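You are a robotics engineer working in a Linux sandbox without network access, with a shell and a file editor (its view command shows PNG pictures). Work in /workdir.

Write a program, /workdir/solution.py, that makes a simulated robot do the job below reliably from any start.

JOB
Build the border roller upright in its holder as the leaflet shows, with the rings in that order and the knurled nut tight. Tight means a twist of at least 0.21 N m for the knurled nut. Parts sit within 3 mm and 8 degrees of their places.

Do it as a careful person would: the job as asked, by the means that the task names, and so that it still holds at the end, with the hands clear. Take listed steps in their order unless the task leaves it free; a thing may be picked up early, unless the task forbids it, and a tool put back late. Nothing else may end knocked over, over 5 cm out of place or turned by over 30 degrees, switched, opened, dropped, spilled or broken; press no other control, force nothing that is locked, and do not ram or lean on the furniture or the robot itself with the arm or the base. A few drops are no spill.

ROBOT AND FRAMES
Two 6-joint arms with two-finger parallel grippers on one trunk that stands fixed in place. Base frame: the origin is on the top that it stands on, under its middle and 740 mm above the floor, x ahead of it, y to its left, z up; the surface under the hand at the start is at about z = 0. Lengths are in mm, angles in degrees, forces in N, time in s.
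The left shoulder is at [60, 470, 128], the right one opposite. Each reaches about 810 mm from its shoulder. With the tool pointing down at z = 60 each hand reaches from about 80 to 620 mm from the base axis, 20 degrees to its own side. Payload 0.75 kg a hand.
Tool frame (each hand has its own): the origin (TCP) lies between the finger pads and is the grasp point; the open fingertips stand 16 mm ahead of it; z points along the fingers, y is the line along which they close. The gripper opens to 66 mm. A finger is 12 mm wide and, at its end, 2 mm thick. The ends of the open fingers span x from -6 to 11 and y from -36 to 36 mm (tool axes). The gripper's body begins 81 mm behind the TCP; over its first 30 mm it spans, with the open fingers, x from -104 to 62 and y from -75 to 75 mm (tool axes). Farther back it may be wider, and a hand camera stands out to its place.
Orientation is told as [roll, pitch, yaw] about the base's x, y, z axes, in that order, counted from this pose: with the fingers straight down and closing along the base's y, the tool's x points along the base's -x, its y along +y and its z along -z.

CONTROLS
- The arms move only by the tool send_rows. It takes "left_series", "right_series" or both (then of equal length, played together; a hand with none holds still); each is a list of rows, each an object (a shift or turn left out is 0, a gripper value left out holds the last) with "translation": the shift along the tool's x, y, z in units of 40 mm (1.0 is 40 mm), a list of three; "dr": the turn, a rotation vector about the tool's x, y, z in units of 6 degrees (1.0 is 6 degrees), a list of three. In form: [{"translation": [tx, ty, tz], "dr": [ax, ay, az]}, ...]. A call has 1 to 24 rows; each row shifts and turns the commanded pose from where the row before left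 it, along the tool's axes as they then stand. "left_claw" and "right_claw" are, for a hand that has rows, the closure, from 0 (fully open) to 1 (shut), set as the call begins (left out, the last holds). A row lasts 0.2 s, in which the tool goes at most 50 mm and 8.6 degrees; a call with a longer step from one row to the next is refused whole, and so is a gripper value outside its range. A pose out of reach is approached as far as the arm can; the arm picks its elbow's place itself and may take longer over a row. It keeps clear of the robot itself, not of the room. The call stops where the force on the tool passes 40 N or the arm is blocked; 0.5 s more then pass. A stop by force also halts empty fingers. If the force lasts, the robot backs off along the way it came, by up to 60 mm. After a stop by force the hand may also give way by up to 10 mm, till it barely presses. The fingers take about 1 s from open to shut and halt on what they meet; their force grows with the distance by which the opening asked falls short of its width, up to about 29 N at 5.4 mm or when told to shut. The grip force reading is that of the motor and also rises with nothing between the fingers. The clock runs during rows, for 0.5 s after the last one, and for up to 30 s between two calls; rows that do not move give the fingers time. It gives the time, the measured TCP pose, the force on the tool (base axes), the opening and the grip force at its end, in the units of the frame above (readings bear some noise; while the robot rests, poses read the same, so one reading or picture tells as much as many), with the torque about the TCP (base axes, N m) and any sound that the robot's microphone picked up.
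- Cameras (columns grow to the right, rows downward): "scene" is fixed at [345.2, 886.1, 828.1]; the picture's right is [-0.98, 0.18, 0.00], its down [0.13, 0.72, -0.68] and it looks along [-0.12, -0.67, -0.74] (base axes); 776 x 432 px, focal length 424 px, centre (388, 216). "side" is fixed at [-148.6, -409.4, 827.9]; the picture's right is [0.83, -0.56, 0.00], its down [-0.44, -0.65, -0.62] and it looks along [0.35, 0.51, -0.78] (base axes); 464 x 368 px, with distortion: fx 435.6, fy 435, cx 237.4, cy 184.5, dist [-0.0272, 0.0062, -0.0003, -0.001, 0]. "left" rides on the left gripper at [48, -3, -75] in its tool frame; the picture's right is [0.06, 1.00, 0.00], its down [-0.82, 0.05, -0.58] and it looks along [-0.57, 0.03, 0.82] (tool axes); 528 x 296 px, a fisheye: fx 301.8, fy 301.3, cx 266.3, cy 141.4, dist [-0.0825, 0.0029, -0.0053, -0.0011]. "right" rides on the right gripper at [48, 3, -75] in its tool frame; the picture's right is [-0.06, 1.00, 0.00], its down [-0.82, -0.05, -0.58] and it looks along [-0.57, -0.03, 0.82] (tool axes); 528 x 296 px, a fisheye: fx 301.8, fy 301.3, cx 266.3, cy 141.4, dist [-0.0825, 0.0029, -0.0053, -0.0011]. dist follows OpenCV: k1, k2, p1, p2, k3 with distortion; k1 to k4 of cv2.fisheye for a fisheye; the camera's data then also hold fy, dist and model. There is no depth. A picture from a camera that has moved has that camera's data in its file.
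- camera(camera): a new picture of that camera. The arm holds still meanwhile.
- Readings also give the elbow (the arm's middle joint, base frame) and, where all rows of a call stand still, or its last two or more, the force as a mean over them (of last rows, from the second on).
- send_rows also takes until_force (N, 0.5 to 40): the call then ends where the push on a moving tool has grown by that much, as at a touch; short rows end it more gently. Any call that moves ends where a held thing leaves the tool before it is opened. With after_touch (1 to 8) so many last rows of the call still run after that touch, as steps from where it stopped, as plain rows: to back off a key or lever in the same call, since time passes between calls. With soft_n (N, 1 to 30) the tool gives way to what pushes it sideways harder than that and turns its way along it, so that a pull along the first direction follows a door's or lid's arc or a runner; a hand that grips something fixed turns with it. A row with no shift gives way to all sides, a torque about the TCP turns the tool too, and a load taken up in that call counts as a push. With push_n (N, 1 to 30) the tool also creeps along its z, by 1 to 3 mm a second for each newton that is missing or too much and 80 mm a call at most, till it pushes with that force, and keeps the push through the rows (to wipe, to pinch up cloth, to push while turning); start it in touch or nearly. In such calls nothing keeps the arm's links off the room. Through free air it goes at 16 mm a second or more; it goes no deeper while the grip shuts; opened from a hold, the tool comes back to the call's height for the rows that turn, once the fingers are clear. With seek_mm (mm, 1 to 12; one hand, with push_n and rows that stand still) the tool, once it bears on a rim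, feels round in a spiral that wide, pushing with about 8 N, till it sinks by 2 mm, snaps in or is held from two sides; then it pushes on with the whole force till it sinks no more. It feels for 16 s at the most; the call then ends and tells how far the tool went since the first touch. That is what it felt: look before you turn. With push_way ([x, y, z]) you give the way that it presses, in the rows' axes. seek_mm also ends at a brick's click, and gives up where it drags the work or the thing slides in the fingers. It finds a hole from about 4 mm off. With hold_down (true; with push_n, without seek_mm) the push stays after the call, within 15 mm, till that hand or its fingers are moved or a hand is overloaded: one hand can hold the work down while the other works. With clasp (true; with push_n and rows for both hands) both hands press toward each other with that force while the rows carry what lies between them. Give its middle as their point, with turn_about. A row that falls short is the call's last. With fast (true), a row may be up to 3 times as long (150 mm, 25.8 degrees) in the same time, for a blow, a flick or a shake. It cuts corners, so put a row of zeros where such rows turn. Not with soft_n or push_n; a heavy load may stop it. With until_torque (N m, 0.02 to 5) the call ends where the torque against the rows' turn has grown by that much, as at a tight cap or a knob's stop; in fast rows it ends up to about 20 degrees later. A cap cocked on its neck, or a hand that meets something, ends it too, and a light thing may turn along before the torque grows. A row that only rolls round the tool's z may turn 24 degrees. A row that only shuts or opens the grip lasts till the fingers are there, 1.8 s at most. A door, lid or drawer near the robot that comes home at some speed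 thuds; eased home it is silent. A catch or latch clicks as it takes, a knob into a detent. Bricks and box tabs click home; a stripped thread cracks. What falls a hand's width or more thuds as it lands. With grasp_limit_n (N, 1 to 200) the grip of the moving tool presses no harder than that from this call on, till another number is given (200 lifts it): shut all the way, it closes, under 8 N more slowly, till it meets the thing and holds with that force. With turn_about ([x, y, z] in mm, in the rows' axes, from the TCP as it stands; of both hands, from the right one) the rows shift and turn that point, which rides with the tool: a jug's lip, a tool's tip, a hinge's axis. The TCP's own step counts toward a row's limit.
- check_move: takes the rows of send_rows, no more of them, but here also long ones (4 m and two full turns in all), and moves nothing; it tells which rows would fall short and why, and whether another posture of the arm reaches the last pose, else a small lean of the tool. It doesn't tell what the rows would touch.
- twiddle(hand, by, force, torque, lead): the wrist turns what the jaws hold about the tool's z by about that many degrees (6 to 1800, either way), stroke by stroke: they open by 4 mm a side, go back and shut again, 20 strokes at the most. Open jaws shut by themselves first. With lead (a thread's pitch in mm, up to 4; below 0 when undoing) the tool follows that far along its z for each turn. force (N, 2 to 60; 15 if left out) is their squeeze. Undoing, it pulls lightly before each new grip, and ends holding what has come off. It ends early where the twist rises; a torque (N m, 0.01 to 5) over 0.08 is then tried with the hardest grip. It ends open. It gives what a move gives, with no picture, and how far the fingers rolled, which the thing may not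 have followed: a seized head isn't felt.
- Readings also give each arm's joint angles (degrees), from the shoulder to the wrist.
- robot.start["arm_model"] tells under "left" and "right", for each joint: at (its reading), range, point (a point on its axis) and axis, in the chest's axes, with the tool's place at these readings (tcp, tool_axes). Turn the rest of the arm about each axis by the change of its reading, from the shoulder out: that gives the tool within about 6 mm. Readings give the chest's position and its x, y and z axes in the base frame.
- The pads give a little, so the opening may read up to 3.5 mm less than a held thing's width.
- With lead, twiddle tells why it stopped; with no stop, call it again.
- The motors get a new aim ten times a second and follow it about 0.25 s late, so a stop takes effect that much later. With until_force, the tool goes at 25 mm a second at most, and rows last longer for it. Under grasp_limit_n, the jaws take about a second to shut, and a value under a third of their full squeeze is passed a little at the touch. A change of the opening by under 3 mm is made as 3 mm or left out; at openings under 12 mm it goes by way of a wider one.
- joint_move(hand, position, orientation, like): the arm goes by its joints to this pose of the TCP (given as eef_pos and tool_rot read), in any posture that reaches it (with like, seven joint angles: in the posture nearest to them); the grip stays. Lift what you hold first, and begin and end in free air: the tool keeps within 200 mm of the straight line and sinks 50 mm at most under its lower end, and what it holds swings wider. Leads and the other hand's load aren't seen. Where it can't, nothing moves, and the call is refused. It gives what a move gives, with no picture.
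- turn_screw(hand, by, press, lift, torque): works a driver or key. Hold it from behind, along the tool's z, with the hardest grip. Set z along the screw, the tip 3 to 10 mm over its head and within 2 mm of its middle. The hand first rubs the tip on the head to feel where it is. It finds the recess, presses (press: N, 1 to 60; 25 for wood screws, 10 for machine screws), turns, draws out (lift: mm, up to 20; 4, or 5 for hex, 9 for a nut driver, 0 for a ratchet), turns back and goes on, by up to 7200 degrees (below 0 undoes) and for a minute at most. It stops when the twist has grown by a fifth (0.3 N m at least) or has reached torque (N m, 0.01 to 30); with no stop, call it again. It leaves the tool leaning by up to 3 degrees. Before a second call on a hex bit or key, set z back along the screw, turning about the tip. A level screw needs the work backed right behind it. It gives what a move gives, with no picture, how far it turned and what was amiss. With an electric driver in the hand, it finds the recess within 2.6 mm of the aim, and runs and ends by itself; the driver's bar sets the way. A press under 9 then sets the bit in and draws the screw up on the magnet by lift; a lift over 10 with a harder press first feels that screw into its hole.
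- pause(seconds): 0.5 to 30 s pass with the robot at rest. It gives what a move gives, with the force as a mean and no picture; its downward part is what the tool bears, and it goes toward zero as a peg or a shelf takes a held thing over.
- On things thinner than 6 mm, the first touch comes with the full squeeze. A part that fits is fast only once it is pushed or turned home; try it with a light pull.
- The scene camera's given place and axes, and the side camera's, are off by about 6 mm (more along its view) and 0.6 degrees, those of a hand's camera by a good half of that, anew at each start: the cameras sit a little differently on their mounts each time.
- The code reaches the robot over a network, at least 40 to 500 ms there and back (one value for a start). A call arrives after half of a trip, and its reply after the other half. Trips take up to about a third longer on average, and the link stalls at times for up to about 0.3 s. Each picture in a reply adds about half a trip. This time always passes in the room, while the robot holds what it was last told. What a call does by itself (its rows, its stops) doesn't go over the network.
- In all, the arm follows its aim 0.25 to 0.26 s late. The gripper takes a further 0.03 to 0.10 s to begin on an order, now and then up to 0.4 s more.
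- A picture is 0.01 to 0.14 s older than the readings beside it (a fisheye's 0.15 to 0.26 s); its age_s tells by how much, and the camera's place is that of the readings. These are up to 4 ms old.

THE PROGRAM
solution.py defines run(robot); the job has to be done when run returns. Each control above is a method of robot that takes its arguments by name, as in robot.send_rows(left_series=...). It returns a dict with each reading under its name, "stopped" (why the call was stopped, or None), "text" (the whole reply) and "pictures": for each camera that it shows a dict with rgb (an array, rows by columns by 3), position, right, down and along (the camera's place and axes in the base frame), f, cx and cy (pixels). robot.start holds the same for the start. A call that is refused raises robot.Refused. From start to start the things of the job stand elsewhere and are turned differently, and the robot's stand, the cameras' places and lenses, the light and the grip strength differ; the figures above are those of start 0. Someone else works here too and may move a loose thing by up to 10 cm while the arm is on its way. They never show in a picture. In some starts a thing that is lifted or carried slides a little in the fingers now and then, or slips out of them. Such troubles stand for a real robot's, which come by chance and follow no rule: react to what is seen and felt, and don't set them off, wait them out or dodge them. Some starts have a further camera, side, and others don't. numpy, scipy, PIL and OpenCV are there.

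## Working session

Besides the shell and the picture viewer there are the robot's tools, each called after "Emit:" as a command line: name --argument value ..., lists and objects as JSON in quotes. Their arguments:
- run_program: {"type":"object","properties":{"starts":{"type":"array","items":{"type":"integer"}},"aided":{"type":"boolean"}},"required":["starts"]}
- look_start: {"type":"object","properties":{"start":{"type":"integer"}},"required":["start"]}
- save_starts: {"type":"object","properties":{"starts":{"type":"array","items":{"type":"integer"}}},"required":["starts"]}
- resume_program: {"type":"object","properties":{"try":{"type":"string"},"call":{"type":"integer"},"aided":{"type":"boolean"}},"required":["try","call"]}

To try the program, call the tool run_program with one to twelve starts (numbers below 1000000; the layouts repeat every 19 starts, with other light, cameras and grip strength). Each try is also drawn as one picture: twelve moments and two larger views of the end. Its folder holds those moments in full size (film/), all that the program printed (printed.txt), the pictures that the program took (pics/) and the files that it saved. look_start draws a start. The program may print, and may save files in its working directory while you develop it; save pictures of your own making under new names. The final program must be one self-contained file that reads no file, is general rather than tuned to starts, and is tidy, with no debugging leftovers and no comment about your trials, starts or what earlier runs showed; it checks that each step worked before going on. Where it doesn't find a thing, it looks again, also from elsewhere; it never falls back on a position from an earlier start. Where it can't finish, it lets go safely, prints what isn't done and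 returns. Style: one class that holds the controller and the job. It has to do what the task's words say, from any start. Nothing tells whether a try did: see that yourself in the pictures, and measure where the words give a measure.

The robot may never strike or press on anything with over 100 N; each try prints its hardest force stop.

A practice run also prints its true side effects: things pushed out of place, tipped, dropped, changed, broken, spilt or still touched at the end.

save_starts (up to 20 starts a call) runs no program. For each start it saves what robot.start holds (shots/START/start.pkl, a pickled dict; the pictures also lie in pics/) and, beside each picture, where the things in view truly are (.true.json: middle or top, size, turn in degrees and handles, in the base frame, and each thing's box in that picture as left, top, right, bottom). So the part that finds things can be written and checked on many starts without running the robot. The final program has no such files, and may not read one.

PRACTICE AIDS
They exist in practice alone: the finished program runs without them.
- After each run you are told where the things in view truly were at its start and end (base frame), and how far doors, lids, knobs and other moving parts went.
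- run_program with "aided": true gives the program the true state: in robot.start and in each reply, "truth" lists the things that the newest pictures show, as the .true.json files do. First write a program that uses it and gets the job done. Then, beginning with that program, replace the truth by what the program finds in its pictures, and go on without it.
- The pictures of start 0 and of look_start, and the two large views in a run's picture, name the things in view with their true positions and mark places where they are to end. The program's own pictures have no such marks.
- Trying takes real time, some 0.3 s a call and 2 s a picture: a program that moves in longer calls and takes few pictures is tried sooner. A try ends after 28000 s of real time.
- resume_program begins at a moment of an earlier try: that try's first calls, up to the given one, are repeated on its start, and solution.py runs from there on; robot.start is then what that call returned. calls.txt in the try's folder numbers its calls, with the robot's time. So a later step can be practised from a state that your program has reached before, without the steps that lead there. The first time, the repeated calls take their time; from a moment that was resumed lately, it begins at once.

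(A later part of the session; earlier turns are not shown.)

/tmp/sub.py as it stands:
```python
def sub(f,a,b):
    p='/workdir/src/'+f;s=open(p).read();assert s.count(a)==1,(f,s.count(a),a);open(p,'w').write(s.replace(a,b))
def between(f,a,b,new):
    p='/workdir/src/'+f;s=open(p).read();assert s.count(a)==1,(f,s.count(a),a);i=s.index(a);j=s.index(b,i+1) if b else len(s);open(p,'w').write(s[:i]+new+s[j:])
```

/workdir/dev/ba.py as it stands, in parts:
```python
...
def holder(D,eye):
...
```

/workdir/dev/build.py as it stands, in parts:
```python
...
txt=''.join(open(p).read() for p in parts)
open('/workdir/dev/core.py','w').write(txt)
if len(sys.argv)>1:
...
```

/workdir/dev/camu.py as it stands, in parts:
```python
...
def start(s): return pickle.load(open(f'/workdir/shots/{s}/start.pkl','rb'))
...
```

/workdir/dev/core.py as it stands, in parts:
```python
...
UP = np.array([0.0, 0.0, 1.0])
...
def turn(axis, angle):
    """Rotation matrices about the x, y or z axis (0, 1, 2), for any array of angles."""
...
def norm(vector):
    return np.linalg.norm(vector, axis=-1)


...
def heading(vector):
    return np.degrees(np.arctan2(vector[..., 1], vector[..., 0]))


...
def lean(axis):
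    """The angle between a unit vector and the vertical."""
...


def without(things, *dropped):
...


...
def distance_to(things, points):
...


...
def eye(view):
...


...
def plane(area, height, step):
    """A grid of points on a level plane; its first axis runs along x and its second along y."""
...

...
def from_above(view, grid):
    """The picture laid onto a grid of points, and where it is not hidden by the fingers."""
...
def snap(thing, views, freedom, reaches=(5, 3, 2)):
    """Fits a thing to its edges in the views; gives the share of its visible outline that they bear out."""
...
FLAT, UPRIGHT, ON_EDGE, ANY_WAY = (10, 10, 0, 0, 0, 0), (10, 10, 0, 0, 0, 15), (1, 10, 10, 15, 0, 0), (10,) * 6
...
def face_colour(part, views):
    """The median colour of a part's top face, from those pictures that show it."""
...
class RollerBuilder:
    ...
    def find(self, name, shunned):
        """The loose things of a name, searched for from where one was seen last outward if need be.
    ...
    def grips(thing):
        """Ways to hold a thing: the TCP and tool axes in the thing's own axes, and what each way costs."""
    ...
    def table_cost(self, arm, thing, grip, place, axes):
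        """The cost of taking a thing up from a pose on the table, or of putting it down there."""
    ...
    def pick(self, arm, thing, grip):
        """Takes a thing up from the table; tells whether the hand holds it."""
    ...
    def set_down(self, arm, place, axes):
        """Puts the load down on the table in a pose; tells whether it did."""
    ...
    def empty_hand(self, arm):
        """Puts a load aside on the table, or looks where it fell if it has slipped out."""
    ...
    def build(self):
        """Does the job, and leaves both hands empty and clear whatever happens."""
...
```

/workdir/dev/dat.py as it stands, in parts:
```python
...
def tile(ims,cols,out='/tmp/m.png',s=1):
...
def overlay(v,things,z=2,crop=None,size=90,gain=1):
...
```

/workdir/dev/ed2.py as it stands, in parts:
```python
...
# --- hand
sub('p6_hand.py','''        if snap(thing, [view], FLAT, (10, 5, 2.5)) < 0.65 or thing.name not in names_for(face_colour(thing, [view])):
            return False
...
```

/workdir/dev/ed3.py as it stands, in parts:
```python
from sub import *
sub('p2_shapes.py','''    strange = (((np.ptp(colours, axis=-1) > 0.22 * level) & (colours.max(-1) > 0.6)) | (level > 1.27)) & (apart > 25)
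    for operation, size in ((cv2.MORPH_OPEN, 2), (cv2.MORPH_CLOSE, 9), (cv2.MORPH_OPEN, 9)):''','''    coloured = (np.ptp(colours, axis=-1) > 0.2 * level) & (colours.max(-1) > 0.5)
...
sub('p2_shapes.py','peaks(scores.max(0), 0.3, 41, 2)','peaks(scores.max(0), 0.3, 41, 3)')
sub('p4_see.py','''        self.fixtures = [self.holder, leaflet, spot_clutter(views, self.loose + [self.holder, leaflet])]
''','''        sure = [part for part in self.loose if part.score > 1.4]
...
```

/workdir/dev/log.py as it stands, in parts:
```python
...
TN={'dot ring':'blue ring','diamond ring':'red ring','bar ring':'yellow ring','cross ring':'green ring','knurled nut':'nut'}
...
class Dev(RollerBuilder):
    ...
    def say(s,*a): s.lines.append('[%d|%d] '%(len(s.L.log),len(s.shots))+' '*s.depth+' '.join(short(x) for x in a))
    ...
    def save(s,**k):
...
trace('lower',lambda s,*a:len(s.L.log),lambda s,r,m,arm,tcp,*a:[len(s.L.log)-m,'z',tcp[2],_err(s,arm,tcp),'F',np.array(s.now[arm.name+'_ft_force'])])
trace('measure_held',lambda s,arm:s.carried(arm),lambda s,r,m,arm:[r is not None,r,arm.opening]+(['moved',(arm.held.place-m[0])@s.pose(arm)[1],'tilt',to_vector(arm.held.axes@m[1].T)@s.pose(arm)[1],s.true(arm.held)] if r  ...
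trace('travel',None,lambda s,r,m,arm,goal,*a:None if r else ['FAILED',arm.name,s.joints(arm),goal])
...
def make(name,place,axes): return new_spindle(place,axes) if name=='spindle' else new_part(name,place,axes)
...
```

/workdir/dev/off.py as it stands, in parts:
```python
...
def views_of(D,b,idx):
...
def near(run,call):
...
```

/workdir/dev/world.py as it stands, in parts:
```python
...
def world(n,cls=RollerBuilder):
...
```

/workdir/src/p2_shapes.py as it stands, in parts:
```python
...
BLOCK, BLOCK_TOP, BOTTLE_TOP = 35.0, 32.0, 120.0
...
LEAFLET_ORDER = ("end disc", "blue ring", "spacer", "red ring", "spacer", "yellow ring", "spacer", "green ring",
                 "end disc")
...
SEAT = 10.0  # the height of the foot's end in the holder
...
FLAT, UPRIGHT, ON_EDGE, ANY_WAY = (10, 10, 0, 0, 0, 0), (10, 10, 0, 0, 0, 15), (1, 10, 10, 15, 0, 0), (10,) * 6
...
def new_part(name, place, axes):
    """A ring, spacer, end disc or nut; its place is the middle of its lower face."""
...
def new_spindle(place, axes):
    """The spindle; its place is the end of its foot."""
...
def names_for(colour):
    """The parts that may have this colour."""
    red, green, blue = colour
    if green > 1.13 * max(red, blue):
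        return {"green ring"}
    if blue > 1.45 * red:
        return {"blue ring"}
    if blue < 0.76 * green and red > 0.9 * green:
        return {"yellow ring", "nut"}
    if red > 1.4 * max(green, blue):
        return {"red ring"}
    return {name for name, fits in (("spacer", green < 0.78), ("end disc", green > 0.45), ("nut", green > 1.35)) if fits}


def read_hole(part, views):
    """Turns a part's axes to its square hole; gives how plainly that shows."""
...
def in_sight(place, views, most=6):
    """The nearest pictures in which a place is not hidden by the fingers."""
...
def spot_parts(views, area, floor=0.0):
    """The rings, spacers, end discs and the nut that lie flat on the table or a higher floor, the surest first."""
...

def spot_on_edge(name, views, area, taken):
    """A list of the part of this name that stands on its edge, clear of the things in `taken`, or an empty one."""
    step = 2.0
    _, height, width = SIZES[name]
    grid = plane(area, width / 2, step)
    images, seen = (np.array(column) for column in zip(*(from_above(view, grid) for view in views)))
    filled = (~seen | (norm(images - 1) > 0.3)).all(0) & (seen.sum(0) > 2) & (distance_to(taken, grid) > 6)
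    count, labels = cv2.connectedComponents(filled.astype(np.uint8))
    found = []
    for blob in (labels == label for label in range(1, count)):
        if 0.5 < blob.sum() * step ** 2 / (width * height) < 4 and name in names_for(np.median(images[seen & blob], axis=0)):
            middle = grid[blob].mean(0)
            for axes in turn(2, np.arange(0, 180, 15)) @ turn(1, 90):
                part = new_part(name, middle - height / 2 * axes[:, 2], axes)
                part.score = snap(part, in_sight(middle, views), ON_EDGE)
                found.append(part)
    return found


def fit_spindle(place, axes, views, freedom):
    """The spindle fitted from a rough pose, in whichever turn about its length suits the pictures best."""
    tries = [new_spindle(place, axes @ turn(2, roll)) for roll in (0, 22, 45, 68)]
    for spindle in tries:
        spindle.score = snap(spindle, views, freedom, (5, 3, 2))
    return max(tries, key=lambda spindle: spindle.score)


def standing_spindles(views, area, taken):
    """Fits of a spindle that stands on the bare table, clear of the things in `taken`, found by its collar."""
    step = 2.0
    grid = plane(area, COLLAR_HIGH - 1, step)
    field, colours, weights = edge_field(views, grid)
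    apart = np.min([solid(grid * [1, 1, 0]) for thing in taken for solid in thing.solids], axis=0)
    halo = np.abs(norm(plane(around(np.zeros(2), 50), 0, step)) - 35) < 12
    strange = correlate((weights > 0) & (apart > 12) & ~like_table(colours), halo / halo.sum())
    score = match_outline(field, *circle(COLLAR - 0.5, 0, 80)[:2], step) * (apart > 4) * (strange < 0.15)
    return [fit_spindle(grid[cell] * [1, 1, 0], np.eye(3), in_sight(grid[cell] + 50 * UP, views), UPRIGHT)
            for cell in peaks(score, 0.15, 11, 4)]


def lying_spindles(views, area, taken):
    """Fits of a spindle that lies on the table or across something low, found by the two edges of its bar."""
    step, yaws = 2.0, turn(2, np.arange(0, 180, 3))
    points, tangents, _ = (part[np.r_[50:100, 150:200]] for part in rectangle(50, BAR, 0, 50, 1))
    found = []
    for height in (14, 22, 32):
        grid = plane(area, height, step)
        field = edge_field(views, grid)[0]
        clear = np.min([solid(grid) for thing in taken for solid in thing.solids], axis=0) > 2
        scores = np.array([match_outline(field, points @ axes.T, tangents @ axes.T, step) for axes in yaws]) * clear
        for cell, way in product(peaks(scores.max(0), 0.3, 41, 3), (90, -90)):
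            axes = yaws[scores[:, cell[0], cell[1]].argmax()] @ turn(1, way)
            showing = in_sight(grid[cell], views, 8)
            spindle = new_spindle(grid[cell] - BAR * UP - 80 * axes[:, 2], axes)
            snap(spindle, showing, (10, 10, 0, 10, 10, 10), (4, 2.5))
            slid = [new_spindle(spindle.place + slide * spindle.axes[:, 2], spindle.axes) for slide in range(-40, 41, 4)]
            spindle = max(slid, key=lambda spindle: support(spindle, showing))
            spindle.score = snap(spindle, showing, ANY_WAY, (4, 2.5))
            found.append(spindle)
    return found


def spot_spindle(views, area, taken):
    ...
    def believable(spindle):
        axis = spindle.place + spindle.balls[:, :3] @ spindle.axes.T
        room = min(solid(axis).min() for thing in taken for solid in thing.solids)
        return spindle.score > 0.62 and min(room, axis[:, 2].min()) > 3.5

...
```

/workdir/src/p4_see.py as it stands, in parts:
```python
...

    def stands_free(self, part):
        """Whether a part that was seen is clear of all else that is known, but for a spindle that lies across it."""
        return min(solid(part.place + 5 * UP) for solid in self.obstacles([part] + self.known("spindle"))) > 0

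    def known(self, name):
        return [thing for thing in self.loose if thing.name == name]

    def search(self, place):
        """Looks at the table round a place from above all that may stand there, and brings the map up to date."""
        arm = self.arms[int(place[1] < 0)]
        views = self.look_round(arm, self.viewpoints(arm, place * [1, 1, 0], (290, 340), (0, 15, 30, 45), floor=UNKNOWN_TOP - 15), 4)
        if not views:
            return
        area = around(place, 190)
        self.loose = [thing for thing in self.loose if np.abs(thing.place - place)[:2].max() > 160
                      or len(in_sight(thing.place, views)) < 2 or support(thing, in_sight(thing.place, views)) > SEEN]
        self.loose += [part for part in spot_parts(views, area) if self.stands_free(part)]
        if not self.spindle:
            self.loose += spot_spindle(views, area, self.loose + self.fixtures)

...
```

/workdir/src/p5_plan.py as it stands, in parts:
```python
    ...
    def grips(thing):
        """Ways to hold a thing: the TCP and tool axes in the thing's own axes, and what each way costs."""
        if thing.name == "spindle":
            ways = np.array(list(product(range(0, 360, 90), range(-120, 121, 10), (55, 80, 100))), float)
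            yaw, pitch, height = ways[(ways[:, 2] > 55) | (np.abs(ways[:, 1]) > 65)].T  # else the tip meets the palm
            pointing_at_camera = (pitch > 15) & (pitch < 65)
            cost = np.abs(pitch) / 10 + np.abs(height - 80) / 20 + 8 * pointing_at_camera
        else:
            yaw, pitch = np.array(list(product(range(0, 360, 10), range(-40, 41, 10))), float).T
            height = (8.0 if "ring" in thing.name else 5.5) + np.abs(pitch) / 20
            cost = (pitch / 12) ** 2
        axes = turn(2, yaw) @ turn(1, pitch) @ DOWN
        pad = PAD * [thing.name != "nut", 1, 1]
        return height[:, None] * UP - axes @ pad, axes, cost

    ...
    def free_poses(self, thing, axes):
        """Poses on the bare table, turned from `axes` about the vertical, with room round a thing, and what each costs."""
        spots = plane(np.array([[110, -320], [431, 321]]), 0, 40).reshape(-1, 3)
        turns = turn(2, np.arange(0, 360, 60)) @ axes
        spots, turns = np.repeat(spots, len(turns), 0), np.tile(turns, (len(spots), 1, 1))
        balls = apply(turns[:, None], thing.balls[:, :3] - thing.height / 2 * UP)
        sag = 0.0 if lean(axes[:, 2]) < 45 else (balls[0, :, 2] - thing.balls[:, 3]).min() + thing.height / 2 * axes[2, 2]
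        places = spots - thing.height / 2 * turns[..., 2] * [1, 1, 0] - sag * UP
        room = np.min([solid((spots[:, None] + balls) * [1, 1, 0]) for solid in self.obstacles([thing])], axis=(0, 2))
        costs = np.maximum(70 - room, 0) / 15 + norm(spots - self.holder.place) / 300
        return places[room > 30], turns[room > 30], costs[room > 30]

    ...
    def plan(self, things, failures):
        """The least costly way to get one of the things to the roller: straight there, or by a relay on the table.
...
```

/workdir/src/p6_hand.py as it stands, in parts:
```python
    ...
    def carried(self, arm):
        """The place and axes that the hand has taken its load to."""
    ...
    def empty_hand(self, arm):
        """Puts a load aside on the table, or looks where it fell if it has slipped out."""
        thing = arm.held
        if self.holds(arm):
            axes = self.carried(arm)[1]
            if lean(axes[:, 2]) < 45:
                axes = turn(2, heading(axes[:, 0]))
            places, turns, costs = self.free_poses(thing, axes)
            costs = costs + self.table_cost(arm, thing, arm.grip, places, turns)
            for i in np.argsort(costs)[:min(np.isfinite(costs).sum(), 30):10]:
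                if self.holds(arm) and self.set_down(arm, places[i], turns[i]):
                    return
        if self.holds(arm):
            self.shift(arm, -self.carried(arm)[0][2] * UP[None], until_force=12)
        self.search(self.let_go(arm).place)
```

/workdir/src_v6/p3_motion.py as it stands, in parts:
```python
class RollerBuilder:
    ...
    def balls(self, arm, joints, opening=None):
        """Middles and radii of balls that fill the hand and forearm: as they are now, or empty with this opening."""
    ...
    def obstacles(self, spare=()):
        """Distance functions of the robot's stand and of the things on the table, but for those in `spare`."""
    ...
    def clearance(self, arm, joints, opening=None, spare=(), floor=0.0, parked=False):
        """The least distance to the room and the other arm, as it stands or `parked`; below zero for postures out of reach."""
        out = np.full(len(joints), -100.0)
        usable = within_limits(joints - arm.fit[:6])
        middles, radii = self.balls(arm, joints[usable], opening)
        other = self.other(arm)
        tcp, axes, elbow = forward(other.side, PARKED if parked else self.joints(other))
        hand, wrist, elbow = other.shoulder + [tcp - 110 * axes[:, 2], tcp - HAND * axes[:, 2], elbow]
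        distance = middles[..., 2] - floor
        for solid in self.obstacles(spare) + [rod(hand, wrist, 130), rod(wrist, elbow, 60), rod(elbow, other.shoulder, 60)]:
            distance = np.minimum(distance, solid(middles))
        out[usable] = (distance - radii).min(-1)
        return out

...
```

View /tmp/m.png

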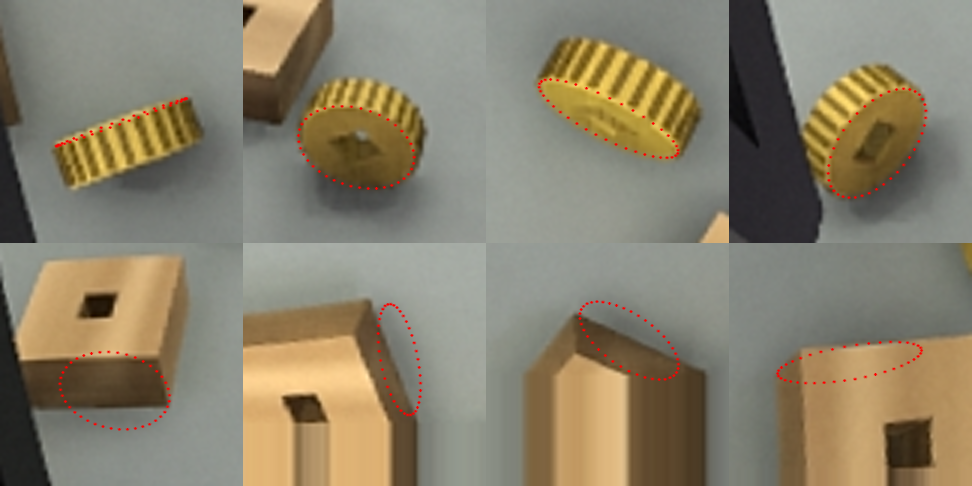

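```bash
cd /workdir/dev; cat > /tmp/e.py <<'EOF'
import sys;sys.path.insert(0,'/workdir/dev')
from sub import *
between('p2_shapes.py','def spot_on_edge','def fit_spindle','''def spot_on_edge(views, area, taken):
    """The parts that stand on their edges, clear of the things in `taken`, with their top faces toward the robot."""
    step = 2.0
    grid = plane(area, 20, step)
    images, seen = (np.array(column) for column in zip(*(from_above(view, grid) for view in views)))
    filled = (~seen | (norm(images - 1) > 0.3)).all(0) & (seen.sum(0) > 1) & (distance_to(taken, grid) > 6)
    count, labels = cv2.connectedComponents(filled.astype(np.uint8))
    found = []
    for blob in (labels == label for label in range(1, count)):
        if 150 < blob.sum() * step ** 2 < 3000:
            middle, fits = grid[blob].mean(0) * [1, 1, 0], []
            showing = in_sight(middle + 20 * UP, views)
            for name, yaw in product(names_for(np.median(images[seen & blob], axis=0)), range(-90, 90, 15)):
                part = new_part(name, middle, turn(2, heading(-middle) + yaw) @ turn(1, 90))
                part.place = middle + part.width / 2 * UP - part.height / 2 * part.axes[:, 2]
                fits.append((snap(part, showing, ON_EDGE), part))
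            score, part = max(fits, key=lambda fit: fit[0], default=(0, None))
            if score > 0.65:
                read_hole(part, showing)
                found.append(part)
    return found


''')
sub('p4_see.py','''        self.loose += [part for part in spot_parts(views, area) if self.stands_free(part)]
''','''        for floor in (0, BLOCK_TOP):
            self.loose += [part for part in spot_parts(views, area, floor) if self.stands_free(part)]
        self.loose += spot_on_edge(views, area, self.loose + self.fixtures + self.stack)
''')
between('p4_see.py','    def stands_free','    def known','''    def stands_free(self, part):
        """Whether a part that was seen rests on something and is clear of all else, but for a spindle across it."""
        points = part.place + np.outer([5, -6], UP)
        inside, beneath = np.min([solid(points) for solid in self.obstacles([part] + self.known("spindle"))], axis=0)
        return inside > 0 and min(beneath, points[1, 2]) < 0

''')
sub('p5_plan.py','range(-40, 41, 10)','range(-60, 61, 10)')
sub('p3_motion.py','distance = middles[..., 2] - floor\n','distance = middles[..., 2] - np.where(radii < 10, floor, max(floor, 0))  # only fingertips and loads may touch\n')
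sub('p2_shapes.py','''    apart = np.min([solid(grid * [1, 1, 0]) for thing in taken for solid in thing.solids], axis=0)
''','''    apart = distance_to(taken, grid * [1, 1, 0])
''')
sub('p2_shapes.py','''        clear = np.min([solid(grid) for thing in taken for solid in thing.solids], axis=0) > 2
''','''        clear = distance_to(taken, grid) > 2
''')
sub('p2_shapes.py','''        room = min(solid(axis).min() for thing in taken for solid in thing.solids)
        return spindle.score > 0.62 and min(room, axis[:, 2].min()) > 3.5''','''        return spindle.score > 0.62 and min(distance_to(taken, axis).min(), axis[:, 2].min()) > 3.5''')
sub('p5_plan.py','''        """Poses on the bare table, turned from `axes` about the vertical, with room round a thing, and what each costs."""
''','''        """Poses on the bare table with room round a thing, and what each costs; a spindle that lies as in `axes` stays so."""
        lying = thing.name == "spindle" and lean(axes[:, 2]) > 45
        axes = axes if lying else turn(2, heading(axes[:, 0]))
''')
sub('p5_plan.py','''sag = 0.0 if lean(axes[:, 2]) < 45 else (balls[0, :, 2] - thing.balls[:, 3]).min() + thing.height / 2 * axes[2, 2]''','''sag = lying * ((balls[0, :, 2] - thing.balls[:, 3]).min() + thing.height / 2 * axes[2, 2])''')
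sub('p6_hand.py','''            axes = self.carried(arm)[1]
            if lean(axes[:, 2]) < 45:
                axes = turn(2, heading(axes[:, 0]))
            places, turns, costs = self.free_poses(thing, axes)
''','''            places, turns, costs = self.free_poses(thing, self.carried(arm)[1])
''')
EOF
python3 /tmp/e.py; python3 build.py
cat > x8.py <<'EOF'
from world import *
rng=np.random.default_rng(0);bad=n=rel=0
for k in range(19):
    b,T=world(k);b.loose=[t for t in b.loose if t.name!='spindle'];out=[];t0=time.time()
    b.spindle=new_spindle(b.holder.place+SEAT*UP,np.eye(3));b.fixtures.append(b.spindle)
    for name in ('red ring','spacer','end disc','nut'):
        if name=='nut': b.stack=[new_part(m,b.holder.place+(40+12*i)*UP,np.eye(3)) for i,m in enumerate(LEAFLET_ORDER)]
        while 1:
            c=b.holder.place+np.r_[rng.uniform(-230,230,2),0];ax=turn(2,heading(-c)+rng.uniform(-90,90))@turn(1,90)@turn(2,rng.uniform(-45,45))
            s=new_part(name,c,ax);s.place=c+s.width/2*UP-s.height/2*ax[:,2];pts=s.place+s.balls[:,:3]@ax.T
            if min(o(pts).min() for o in b.obstacles())>12 and c[0]>60: break
        b.loose.append(s);w=b.plan([s],[]);b.loose.pop();n+=1;bad+=not np.isfinite(w.cost);rel+=bool(w.relay)
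        out.append('%.0f%s/%.0f/%.0f'%(w.cost,'r'*bool(w.relay),lean(w.grip[1][:,2]),lean((s.axes@w.grip[1])[:,2])))
    print(k,out,'%.0fs'%(time.time()-t0),flush=True)
print(n,bad,rel)
EOF
python3 x8.py
```

```text
1709 lines
0 ['20/50/47', '16/40/56', '23/50/40', 'inf/60/41'] 8s
1 ['10/30/60', '29/60/46', '25/60/40', 'inf/60/32'] 7s
2 ['7/30/61', '9/30/60', '7/30/60', '15r/40/51'] 4s
3 ['7/30/61', '15/40/54', '7/30/60', '14r/40/50'] 5s
4 ['19/50/40', '27/60/38', '8/30/62', 'inf/60/50'] 7s
5 ['12/40/51', '9/30/60', '21/50/48', 'inf/60/50'] 7s
6 ['10/30/60', '8/30/60', '11/30/60', '14r/40/50'] 6s
7 ['inf/60/30', '16/40/53', '14/40/53', 'inf/60/35'] 5s
8 ['15/40/54', '10/30/60', '30/60/31', '16r/50/42'] 10s
9 ['8/30/61', '15/40/55', '9/30/60', 'inf/60/40'] 10s
10 ['9/30/60', '8/30/60', '7/30/60', 'inf/60/47'] 5s
11 ['9/30/62', '11/30/61', '7/30/60', '21r/40/54'] 6s
12 ['13/40/52', '10/30/61', '9/30/60', '23r/40/54'] 7s
13 ['inf/60/30', '18/50/43', '8/30/61', 'inf/60/35'] 5s
14 ['28/60/33', '10/30/61', '11/30/63', 'inf/60/40'] 8s
15 ['19/50/40', '18/40/54', '19/50/43', '21r/40/53'] 9s
16 ['inf/60/31', '9/30/61', '18/50/45', '12r/50/40'] 6s
17 ['8/30/60', '10/30/60', '7/30/61', 'inf/60/35'] 6s
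18 ['7/30/60', 'inf/60/32', 'inf/60/30', 'inf/60/34'] 3s
76 16 8
```

```bash
cd /workdir/dev; cat > /tmp/f.py <<'EOF'
import sys;sys.path.insert(0,'/workdir/dev')
from off import *
D,b=near('026_start48',559);ims=[]
for k in (96,102,107):
    v=views_of(D,b,[k])[0];t=[make(*x) for x in D['shots'][k]['things'] if x[0]=='nut'][0]
    print(snap(t,[v],FLAT,(10,5,2.5)),face_colour(t,[v]),names_for(face_colour(t,[v])),v.arm.sight.table);ims.append(overlay(v,[t],2,t.place,60))
tile(ims,3)
EOF
python3 /tmp/f.py; cd ..; grep -h "confirm False" runs/02[46]_*/notes.txt runs/01[78]*/notes.txt | cut -c1-110
```

```text
0.575 [1.  0.7 0.4] {'nut', 'yellow ring'} [205.9 203.2 193. ]
1.0 [1.3 1.3 1.3] {'end disc'} [205.9 203.2 193. ]
0.975 [1.  0.7 0.4] {'nut', 'yellow ring'} [205.9 203.2 193. ]
[361|71]   confirm False 0.03 [-4.3  7.2  0. ] 
[362|73]   confirm False 0.03 [ 2.8 -0.7  0. ] 
[237|54]   confirm False 0.05 [ 5.1 -4.1  0. ] TRUE-EST [45.3 39.6  0. ] dyaw 8 tilt 0/0.0
[559|103]   confirm False 1.00 [-0.7 -0.   0. ] TRUE-EST [-0.9 -0.1  0. ] dyaw 23 tilt 0/0.0
[261|68]   confirm False 0.13 [-1.2  2.2 -1.3] TRUE-EST [ 15.    8.9 -19.2] dyaw -3 tilt 87/89.5
[495|133]   confirm False 0.12 [ 1.   3.6 -0.6] TRUE-EST [ 171.2 -730.   -11.3] dyaw -25 tilt 87/68.3
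[679|128]   confirm False 0.55 [-1.2 -1.6  0. ] TRUE-EST [ 0.6  1.5 -0.2] dyaw 0 tilt 0/0.0
[270|59]   confirm False 0.05 [-2.4 -5.6  0. ] TRUE-EST [-97.8   0.3   0. ] dyaw -3 tilt 0/0.0
[501|94]   confirm False 1.00 [-0.  -0.3  0. ] TRUE-EST [0.4 0.1 0. ] dyaw 20 tilt 0/0.0
[518|99]   confirm False 1.00 [-0.2  0.1  0. ] TRUE-EST [0.4 0.1 0. ] dyaw 20 tilt 0/0.0
[528|92]   confirm False 0.50 [-3.   1.2  0. ] TRUE-EST [-0.2  1.6  0. ] dyaw 36 tilt 0/0.0
[545|97]   confirm False 0.55 [ 0.6 -0.2  0. ] TRUE-EST [-0.5  1.5  0. ] dyaw 36 tilt 0/0.0
[135|39]   confirm False 0.19 [ 1.9 -1.4  0. ] TRUE-EST [-359.   406.7  -61.5] dyaw -33 tilt 90/0.0
[239|68]   confirm False 0.24 [0.5 1.6 0. ] TRUE-EST [ -0.4 -70.9 -61.5] dyaw 45 tilt 90/0.0
[286|80]   confirm False 0.01 [3.5 0.8 0. ] TRUE-EST [-174.8  139.2  -61.5] dyaw -36 tilt 90/0.0
[302|85]   confirm False 0.10 [0.6 1.3 0. ] TRUE-EST [-352.3  261.9  -61.5] dyaw 20 tilt 90/0.0
[362|102]   confirm False 0.19 [-1.3  0.9  0. ] TRUE-EST [-169.7  139.3  -61.5] dyaw -22 tilt 90/0.0
[379|107]   confirm False 0.33 [-1.2 -1.9  0. ] TRUE-EST [-350.8  294.4  -61.5] dyaw 17 tilt 90/0.0
[486|136]   confirm False 0.48 [-3.4 -2.5  0. ] TRUE-EST [ -1.1 -65.  -61.5] dyaw -1 tilt 90/0.0
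[397|76]   confirm False 0.55 [0.8 1.  0. ] TRUE-EST [-5.7  1.8  0. ] dyaw -1 tilt 0/0.0
[218|53]   confirm False 0.03 [ 4.7 -6.8  0. ] TRUE-EST [-67.5   6.3   0. ] dyaw -3 tilt 0/0.0
[309|68]   confirm False 0.60 [0.  0.2 0. ] TRUE-EST [ 0.1 -0.6  0. ] dyaw -1 tilt 0/0.0
[195|48]   confirm False 0.00 [5.3 1.9 0. ] TRUE-EST [35.3 78.5  0. ] dyaw -3 tilt 0/0.0
[448|82]   confirm False 0.55 [-0.6 -1.8  0. ] TRUE-EST [1.8 1.  0. ] dyaw -4 tilt 0/0.0
[465|87]   confirm False 0.55 [-1.8 -0.7  0. ] TRUE-EST [2.1 0.6 0. ] dyaw 26 tilt 0/0.0
[202|48]   confirm False 0.60 [-0.7  1.   0. ] TRUE-EST [-2.5  0.5  0. ] dyaw 0 tilt 0/0.0
[377|72]   confirm False 0.00 [-1.5  6.3  0. ] TRUE-EST [-66.5  21.5   0. ] dyaw 3 tilt 0/0.0
[351|68]   confirm False 0.05 [-1.7 -5.4  0. ] TRUE-EST [-53.   -6.8   0. ] dyaw 3 tilt 0/0.0
```

View /tmp/m.png

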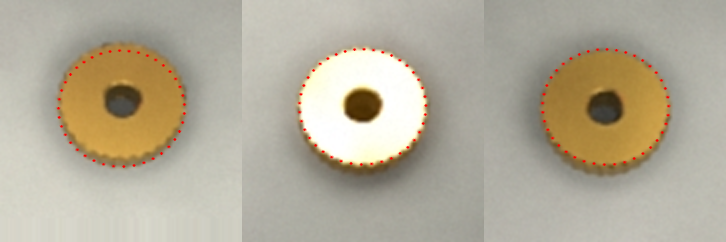

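```bash
cd /workdir/dev; cat > /tmp/e.py <<'EOF'
import sys;sys.path.insert(0,'/workdir/dev')
from sub import *
sub('p2_shapes.py','("nut", green > 1.35)','("nut", green > 1.1)')
EOF
python3 /tmp/e.py; sed -i 's/\[r is not None,r,arm.opening\]/[r>0,r,arm.opening]/; s/s.true(arm.held)\] if r is not None else/s.true(arm.held)] if r else/' log.py
cat > t11.py <<'EOF'
class Placer(Dev):
    "practice only: leaves chosen parts on edge or on the block, and forgets them"
    def __init__(s,robot):
        super().__init__(robot)
        s.rng=np.random.default_rng(int(abs(robot.start['left_eef_pos'][0]*1000+robot.start['right_eef_pos'][1]*10)))
        k=(s.rng.choice(10,3,replace=False)+1).tolist();s.todo=dict(zip(k,('edge','edge','block')));s.step=-1
    def misplace(s,name,how):
        for thing,arm in product(s.find(name,[]),s.arms):
            tcps,tools,_=s.grips(thing);pitch=lean(tools[...,2])
            c=s.table_cost(arm,thing,(tcps,tools),thing.place,thing.axes)+np.where(np.abs(pitch-(40 if how=='edge' else 0))<5,0,np.inf)
            for i in np.argsort(c)[:min(np.isfinite(c).sum(),8)]:
                if how=='edge':
                    P=s.holder.place+np.c_[s.rng.uniform(-200,130,400),s.rng.uniform(-250,250,400),np.zeros(400)]
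                    A=turn(2,s.rng.uniform(0,360,400))@turn(1,90)@turn(2,90-heading(tools[i][:,1])+180*s.rng.integers(0,2,400))
                    ok=(np.min([o(P) for o in s.obstacles([thing])],axis=0)>60)&(P[:,0]>90)
                    P=P+thing.width/2*UP-thing.height/2*A[...,2]
                else:
                    P=s.holder.place+[80,150,32]+np.c_[s.rng.uniform(-20,20,(40,2)),np.zeros(40)];A=turn(2,s.rng.uniform(0,360,40));ok=np.ones(40,bool)
                d=np.where(ok,s.table_cost(arm,thing,(tcps[i],tools[i]),P,A),np.inf)
                if np.isfinite(d.min()):
                    j=d.argmin()
                    if s.pick(arm,thing,(tcps[i],tools[i])):
                        if how=='edge':
                            ax=A[j]@turn(2,heading(tools[i][:,1])-heading(arm.grip[1][:,1]))
                        else: ax=A[j]
                        if s.set_down(arm,P[j],ax):
                            s.say('DROP',how,name,P[j]);s.loose=without(s.loose,thing);s.search(P[j]+np.r_[s.rng.uniform(-50,50,2),0]);return
                    if arm.held: s.empty_hand(arm)
                    return
    def add(s,name):
        s.step+=1;s.tag=name
        if s.step in s.todo: s.misplace(name,s.todo[s.step])
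        return super().add(name)
    def search(s,place):
        r=super().search(place)
        s.say('   truth',[(t['name'],np.array(t['centre']),t['tilt']) for t in s.L.truth or [] if TN.get(t['name'],t['name'])==s.tag],[(t.place,lean(t.axes[:,2])) for t in s.known(s.tag)])
        return r
def run(robot):
    b=Placer(robot);t0=time.time()
    try: b.build()
    except Exception: b.say(traceback.format_exc());print('CRASH')
    b.say('real',time.time()-t0,'cpu',time.process_time());b.save()
EOF
python3 build.py t11.py; python3 x2.py | cut -c1-200
```

```text
1851 lines
0 [280. 150.] 15s red ring: r 6.3 lean 10 ->[150. 120.]; yellow ring: l 6.9 lean 30; spacer: r 9.9 lean 30; nut: r 10.1 lean 0 ->[150.  80.]
1 [280.  50.] 10s nut: r 10.0 lean 0 ->[150.  40.]
2 [280. 100.] 6s spacer: r 5.6 lean 20; end disc: r 5.7 lean 20
3 [230. 100.] 9s end disc: r 5.5 lean 20; nut: r 10.1 lean 0 ->[230. -40.]
4 [330.   0.] 5s 
5 [280.  50.] 10s nut: r 10.0 lean 0 ->[150.  40.]
6 [330.   0.] 6s spindle: r 9.3 lean 40
7 [280.  50.] 9s nut: r 10.0 lean 0 ->[150.  40.]
8 [330.   0.] 6s 
9 [330.   0.] 6s 
10 [330.   0.] 6s 
11 [180. 150.] 10s yellow ring: r 6.9 lean 30; nut: r 10.0 lean 0 ->[190.   0.]
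12 [ 330. -100.] 8s green ring: l 6.9 lean 30; nut: r 11.2 lean 20 ->[ 190. -120.]
13 [330. 100.] 9s red ring: r 6.4 lean 30; yellow ring: r 6.9 lean 30; end disc: l 5.5 lean 20; nut: r 10.0 lean 0 ->[190.  80.]
14 [280. -50.] 6s 
15 [230.  50.] 6s spacer: l 5.5 lean 10
16 [280.  50.] 9s nut: r 10.0 lean 0 ->[150.  40.]
17 [330.   0.] 6s 
18 [280.  50.] 9s end disc: l 5.8 lean 10; nut: r 10.1 lean 10 ->[150.  40.]
```

Emit:
run_program --starts '[54,55,56,57,58,67]' --aided true

```text
start 54: the program ran to its end; ended at 1762 s after 910 calls; force stops 0; side effects: none; picture: runs/027_start54/film.png
truly, at the start (base frame, mm): spindle middle [287.0, 328.0, 79.0], turned 87.0 degrees; end disc middle [148.0, -145.0, 5.0], turned -178.0 degrees; dot ring middle [185.0, 397.0, 8.0], turned 139.0 degrees; spacer middle [506.0, -160.0, 5.0], turned -155.0 degrees; diamond ring middle [130.0, -222.0, 8.0], turned -149.0 degrees; spacer middle [230.0, 130.0, 5.0], turned 28.0 degrees; bar ring middle [253.0, -112.0, 8.0], turned -45.0 degrees; spacer middle [375.0, 434.0, 5.0], turned 81.0 degrees; cross ring middle [433.0, 333.0, 8.0], turned -114.0 degrees; end disc middle [290.0, -228.0, 5.0], turned -163.0 degrees; knurled nut middle [374.0, -385.0, 6.0], turned 131.0 degrees; spindle block middle [360.0, 200.0, 16.0], turned -90.0 degrees; leaflet middle [591.0, 99.0, 133.0], turned -91.0 degrees; sealed dye bottle middle [650.0, -350.0, 55.0], turned -93.0 degrees
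truly, at the end (base frame, mm): spindle middle [280.0, 50.0, 89.0], turned 87.0 degrees; end disc middle [280.0, 50.0, 149.0], turned 177.0 degrees; dot ring middle [280.0, 50.0, 58.0], turned -94.0 degrees; spacer middle [280.0, 50.0, 97.0], turned 177.0 degrees; diamond ring middle [280.0, 50.0, 84.0], turned -4.0 degrees; spacer middle [280.0, 50.0, 123.0], turned -94.0 degrees; bar ring middle [280.0, 50.0, 110.0], turned -4.0 degrees; spacer middle [280.0, 50.0, 71.0], turned -4.0 degrees; cross ring middle [280.0, 50.0, 136.0], turned 176.0 degrees; end disc middle [280.0, 50.0, 45.0], turned -4.0 degrees; knurled nut middle [280.0, 50.0, 160.0], turned 152.0 degrees; spindle block middle [360.0, 200.0, 16.0], turned -90.0 degrees

start 55: the program ran to its end; ended at 2566 s after 1200 calls; force stops 0; side effects: none; picture: runs/027_start55/film.png
truly, at the start (base frame, mm): spindle middle [477.0, 326.0, 79.0], turned 12.0 degrees; end disc middle [422.0, -251.0, 5.0], turned 108.0 degrees; dot ring middle [225.0, 39.0, 8.0], turned -19.0 degrees; spacer middle [349.0, -89.0, 5.0], turned 140.0 degrees; diamond ring middle [425.0, -344.0, 8.0], turned 135.0 degrees; spacer middle [197.0, 309.0, 5.0], turned 144.0 degrees; bar ring middle [366.0, -168.0, 8.0], turned 62.0 degrees; spacer middle [360.0, 249.0, 5.0], turned -175.0 degrees; cross ring middle [407.0, 21.0, 8.0], turned 54.0 degrees; end disc middle [272.0, -216.0, 5.0], turned 128.0 degrees; knurled nut middle [526.0, -286.0, 6.0], turned 107.0 degrees; spindle block middle [410.0, 150.0, 16.0], turned -90.0 degrees; leaflet middle [634.0, -21.0, 133.0], turned -92.0 degrees; sealed dye bottle middle [700.0, -400.0, 55.0], turned -93.0 degrees
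truly, at the end (base frame, mm): spindle middle [330.0, 0.0, 89.0], turned -89.0 degrees; end disc middle [330.0, 0.0, 148.0], turned -89.0 degrees; dot ring middle [330.0, 0.0, 58.0], turned 91.0 degrees; spacer middle [330.0, 0.0, 122.0], turned -180.0 degrees; diamond ring middle [330.0, 0.0, 84.0], turned -179.0 degrees; spacer middle [330.0, 0.0, 97.0], turned 1.0 degrees; bar ring middle [330.0, 0.0, 110.0], turned 1.0 degrees; spacer middle [330.0, 0.0, 71.0], turned -179.0 degrees; cross ring middle [330.0, 0.0, 135.0], turned 91.0 degrees; end disc middle [330.0, 0.0, 45.0], turned 92.0 degrees; knurled nut middle [394.0, -207.0, 16.0], turned 9.0 degrees
Stopped: the nut is out of reach. Not done: nut.

start 56: the program ran to its end; ended at 918 s after 472 calls; force stops 0; side effects: none; picture: runs/027_start56/film.png
truly, at the start (base frame, mm): spindle middle [123.0, 288.0, 79.0], turned -101.0 degrees; end disc middle [173.0, -83.0, 5.0], turned 175.0 degrees; dot ring middle [134.0, 139.0, 8.0], turned 111.0 degrees; spacer middle [260.0, -152.0, 5.0], turned 144.0 degrees; diamond ring middle [456.0, -303.0, 8.0], turned -122.0 degrees; spacer middle [412.0, 70.0, 5.0], turned 115.0 degrees; bar ring middle [351.0, -183.0, 8.0], turned 90.0 degrees; spacer middle [348.0, -22.0, 5.0], turned 23.0 degrees; cross ring middle [320.0, 294.0, 8.0], turned -171.0 degrees; end disc middle [206.0, 51.0, 5.0], turned -96.0 degrees; knurled nut middle [172.0, -322.0, 6.0], turned -87.0 degrees; spindle block middle [360.0, 200.0, 16.0], turned -90.0 degrees; leaflet middle [585.0, 71.0, 133.0], turned -80.0 degrees; sealed dye bottle middle [650.0, -350.0, 55.0], turned -93.0 degrees
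truly, at the end (base frame, mm): spindle middle [280.0, 50.0, 89.0], turned -90.0 degrees; end disc middle [173.0, -83.0, 5.0], turned 175.0 degrees; dot ring middle [280.0, 50.0, 58.0], turned 91.0 degrees; spacer middle [260.0, -152.0, 5.0], turned 144.0 degrees; diamond ring middle [409.0, -91.0, 25.0], turned -9.0 degrees; spacer middle [280.0, 50.0, 71.0], turned 91.0 degrees; bar ring middle [351.0, -183.0, 8.0], turned 90.0 degrees; spacer middle [348.0, -22.0, 5.0], turned 23.0 degrees; cross ring middle [320.0, 294.0, 8.0], turned -171.0 degrees; end disc middle [279.0, 50.0, 45.0], turned 0.0 degrees; knurled nut middle [172.0, -322.0, 6.0], turned -87.0 degrees; spindle block middle [360.0, 200.0, 16.0], turned -90.0 degrees
Stopped: the red ring is out of reach. Not done: red ring, spacer, yellow ring, spacer, green ring, end disc, nut.

start 57: the program ran to its end; ended at 1405 s after 822 calls; force stops 0; side effects: none; picture: runs/027_start57/film.png
truly, at the start (base frame, mm): spindle middle [196.0, 83.0, 79.0], turned 65.0 degrees; end disc middle [270.0, 19.0, 5.0], turned 150.0 degrees; dot ring middle [203.0, 258.0, 8.0], turned -29.0 degrees; spacer middle [514.0, -47.0, 5.0], turned 154.0 degrees; diamond ring middle [521.0, -121.0, 8.0], turned -112.0 degrees; spacer middle [416.0, 412.0, 5.0], turned -1.0 degrees; bar ring middle [151.0, -198.0, 8.0], turned 150.0 degrees; spacer middle [178.0, 589.0, 5.0], turned -79.0 degrees; cross ring middle [397.0, 205.0, 8.0], turned -103.0 degrees; end disc middle [245.0, -78.0, 5.0], turned -172.0 degrees; knurled nut middle [326.0, -118.0, 6.0], turned 175.0 degrees; spindle block middle [360.0, 300.0, 16.0], turned -90.0 degrees; leaflet middle [575.0, 213.0, 133.0],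 turned -91.0 degrees; sealed dye bottle middle [650.0, -250.0, 55.0], turned -93.0 degrees; sealed dye bottle middle [638.0, -315.0, 55.0], turned -92.0 degrees
truly, at the end (base frame, mm): spindle middle [280.0, 150.0, 89.0], turned 88.0 degrees; end disc middle [280.0, 150.0, 45.0], turned 175.0 degrees; dot ring middle [280.0, 150.0, 58.0], turned -3.0 degrees; spacer middle [280.0, 150.0, 97.0], turned 177.0 degrees; diamond ring middle [280.0, 150.0, 84.0], turned -93.0 degrees; spacer middle [280.0, 150.0, 123.0], turned -3.0 degrees; bar ring middle [280.0, 150.0, 110.0], turned 177.0 degrees; spacer middle [280.0, 150.0, 71.0], turned -93.0 degrees; cross ring middle [280.0, 150.0, 136.0], turned -93.0 degrees; end disc middle [280.0, 150.0, 149.0], turned -93.0 degrees; knurled nut middle [280.0, 150.0, 160.0], turned 150.0 degrees; spindle block middle [360.0, 300.0, 16.0], turned -90.0 degrees

start 58: the program ran to its end; ended at 1337 s after 752 calls; force stops 0; side effects: none; picture: runs/027_start58/film.png
truly, at the start (base frame, mm): spindle middle [497.0, 263.0, 79.0], turned -85.0 degrees; end disc middle [257.0, -148.0, 5.0], turned 104.0 degrees; dot ring middle [89.0, 122.0, 8.0], turned -79.0 degrees; spacer middle [363.0, 121.0, 5.0], turned 80.0 degrees; diamond ring middle [379.0, -2.0, 8.0], turned 139.0 degrees; spacer middle [283.0, 275.0, 5.0], turned -27.0 degrees; bar ring middle [388.0, -111.0, 8.0], turned -155.0 degrees; spacer middle [315.0, 345.0, 5.0], turned -83.0 degrees; cross ring middle [190.0, 20.0, 8.0], turned 14.0 degrees; end disc middle [220.0, -337.0, 5.0], turned 82.0 degrees; knurled nut middle [333.0, -220.0, 6.0], turned 138.0 degrees; spindle block middle [360.0, 200.0, 16.0], turned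 -90.0 degrees; leaflet middle [574.0, 3.0, 133.0], turned -88.0 degrees; sealed dye bottle middle [650.0, -350.0, 55.0], turned -93.0 degrees; sealed dye bottle middle [638.0, -415.0, 55.0], turned -92.0 degrees
truly, at the end (base frame, mm): spindle middle [280.0, 50.0, 89.0], turned -93.0 degrees; end disc middle [280.0, 50.0, 149.0], turned -95.0 degrees; dot ring middle [280.0, 50.0, 58.0], turned -93.0 degrees; spacer middle [280.0, 50.0, 123.0], turned 87.0 degrees; diamond ring middle [280.0, 50.0, 84.0], turned 87.0 degrees; spacer middle [280.0, 50.0, 71.0], turned -93.0 degrees; bar ring middle [280.0, 50.0, 110.0], turned -2.0 degrees; spacer middle [280.0, 50.0, 97.0], turned 176.0 degrees; cross ring middle [280.0, 50.0, 136.0], turned 87.0 degrees; end disc middle [280.0, 50.0, 45.0], turned -93.0 degrees; knurled nut middle [280.0, 50.0, 160.0], turned 112.0 degrees; spindle block middle [360.0, 200.0, 16.0], turned -90.0 degrees

start 67: the program ran to its end; ended at 1447 s after 894 calls; force stops 0; side effects: none; picture: runs/027_start67/film.png
truly, at the start (base frame, mm): spindle middle [545.0, 226.0, 79.0], turned 119.0 degrees; end disc middle [461.0, -341.0, 5.0], turned -123.0 degrees; dot ring middle [250.0, 300.0, 8.0], turned 91.0 degrees; spacer middle [403.0, -55.0, 5.0], turned 88.0 degrees; diamond ring middle [323.0, -156.0, 8.0], turned 157.0 degrees; spacer middle [407.0, -153.0, 5.0], turned 39.0 degrees; bar ring middle [246.0, 76.0, 8.0], turned 174.0 degrees; spacer middle [379.0, 300.0, 5.0], turned -125.0 degrees; cross ring middle [176.0, 171.0, 8.0], turned 157.0 degrees; end disc middle [199.0, -68.0, 5.0], turned -50.0 degrees; knurled nut middle [287.0, -260.0, 6.0], turned -42.0 degrees; spindle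 block middle [410.0, 150.0, 16.0], turned -90.0 degrees; leaflet middle [630.0, -71.0, 133.0], turned -83.0 degrees
truly, at the end (base frame, mm): spindle middle [330.0, 0.0, 89.0], turned 90.0 degrees; end disc middle [330.0, 0.0, 45.0], turned -92.0 degrees; dot ring middle [330.0, 0.0, 58.0], turned 89.0 degrees; spacer middle [330.0, 0.0, 122.0], turned 87.0 degrees; diamond ring middle [330.0, 0.0, 83.0], turned 178.0 degrees; spacer middle [330.0, 0.0, 96.0], turned 88.0 degrees; bar ring middle [330.0, 0.0, 109.0], turned 178.0 degrees; spacer middle [330.0, 0.0, 71.0], turned -91.0 degrees; cross ring middle [330.0, 0.0, 135.0], turned -93.0 degrees; end disc middle [330.0, 0.0, 148.0], turned -2.0 degrees; knurled nut middle [330.0, 0.0, 159.0], turned -115.0 degrees
```

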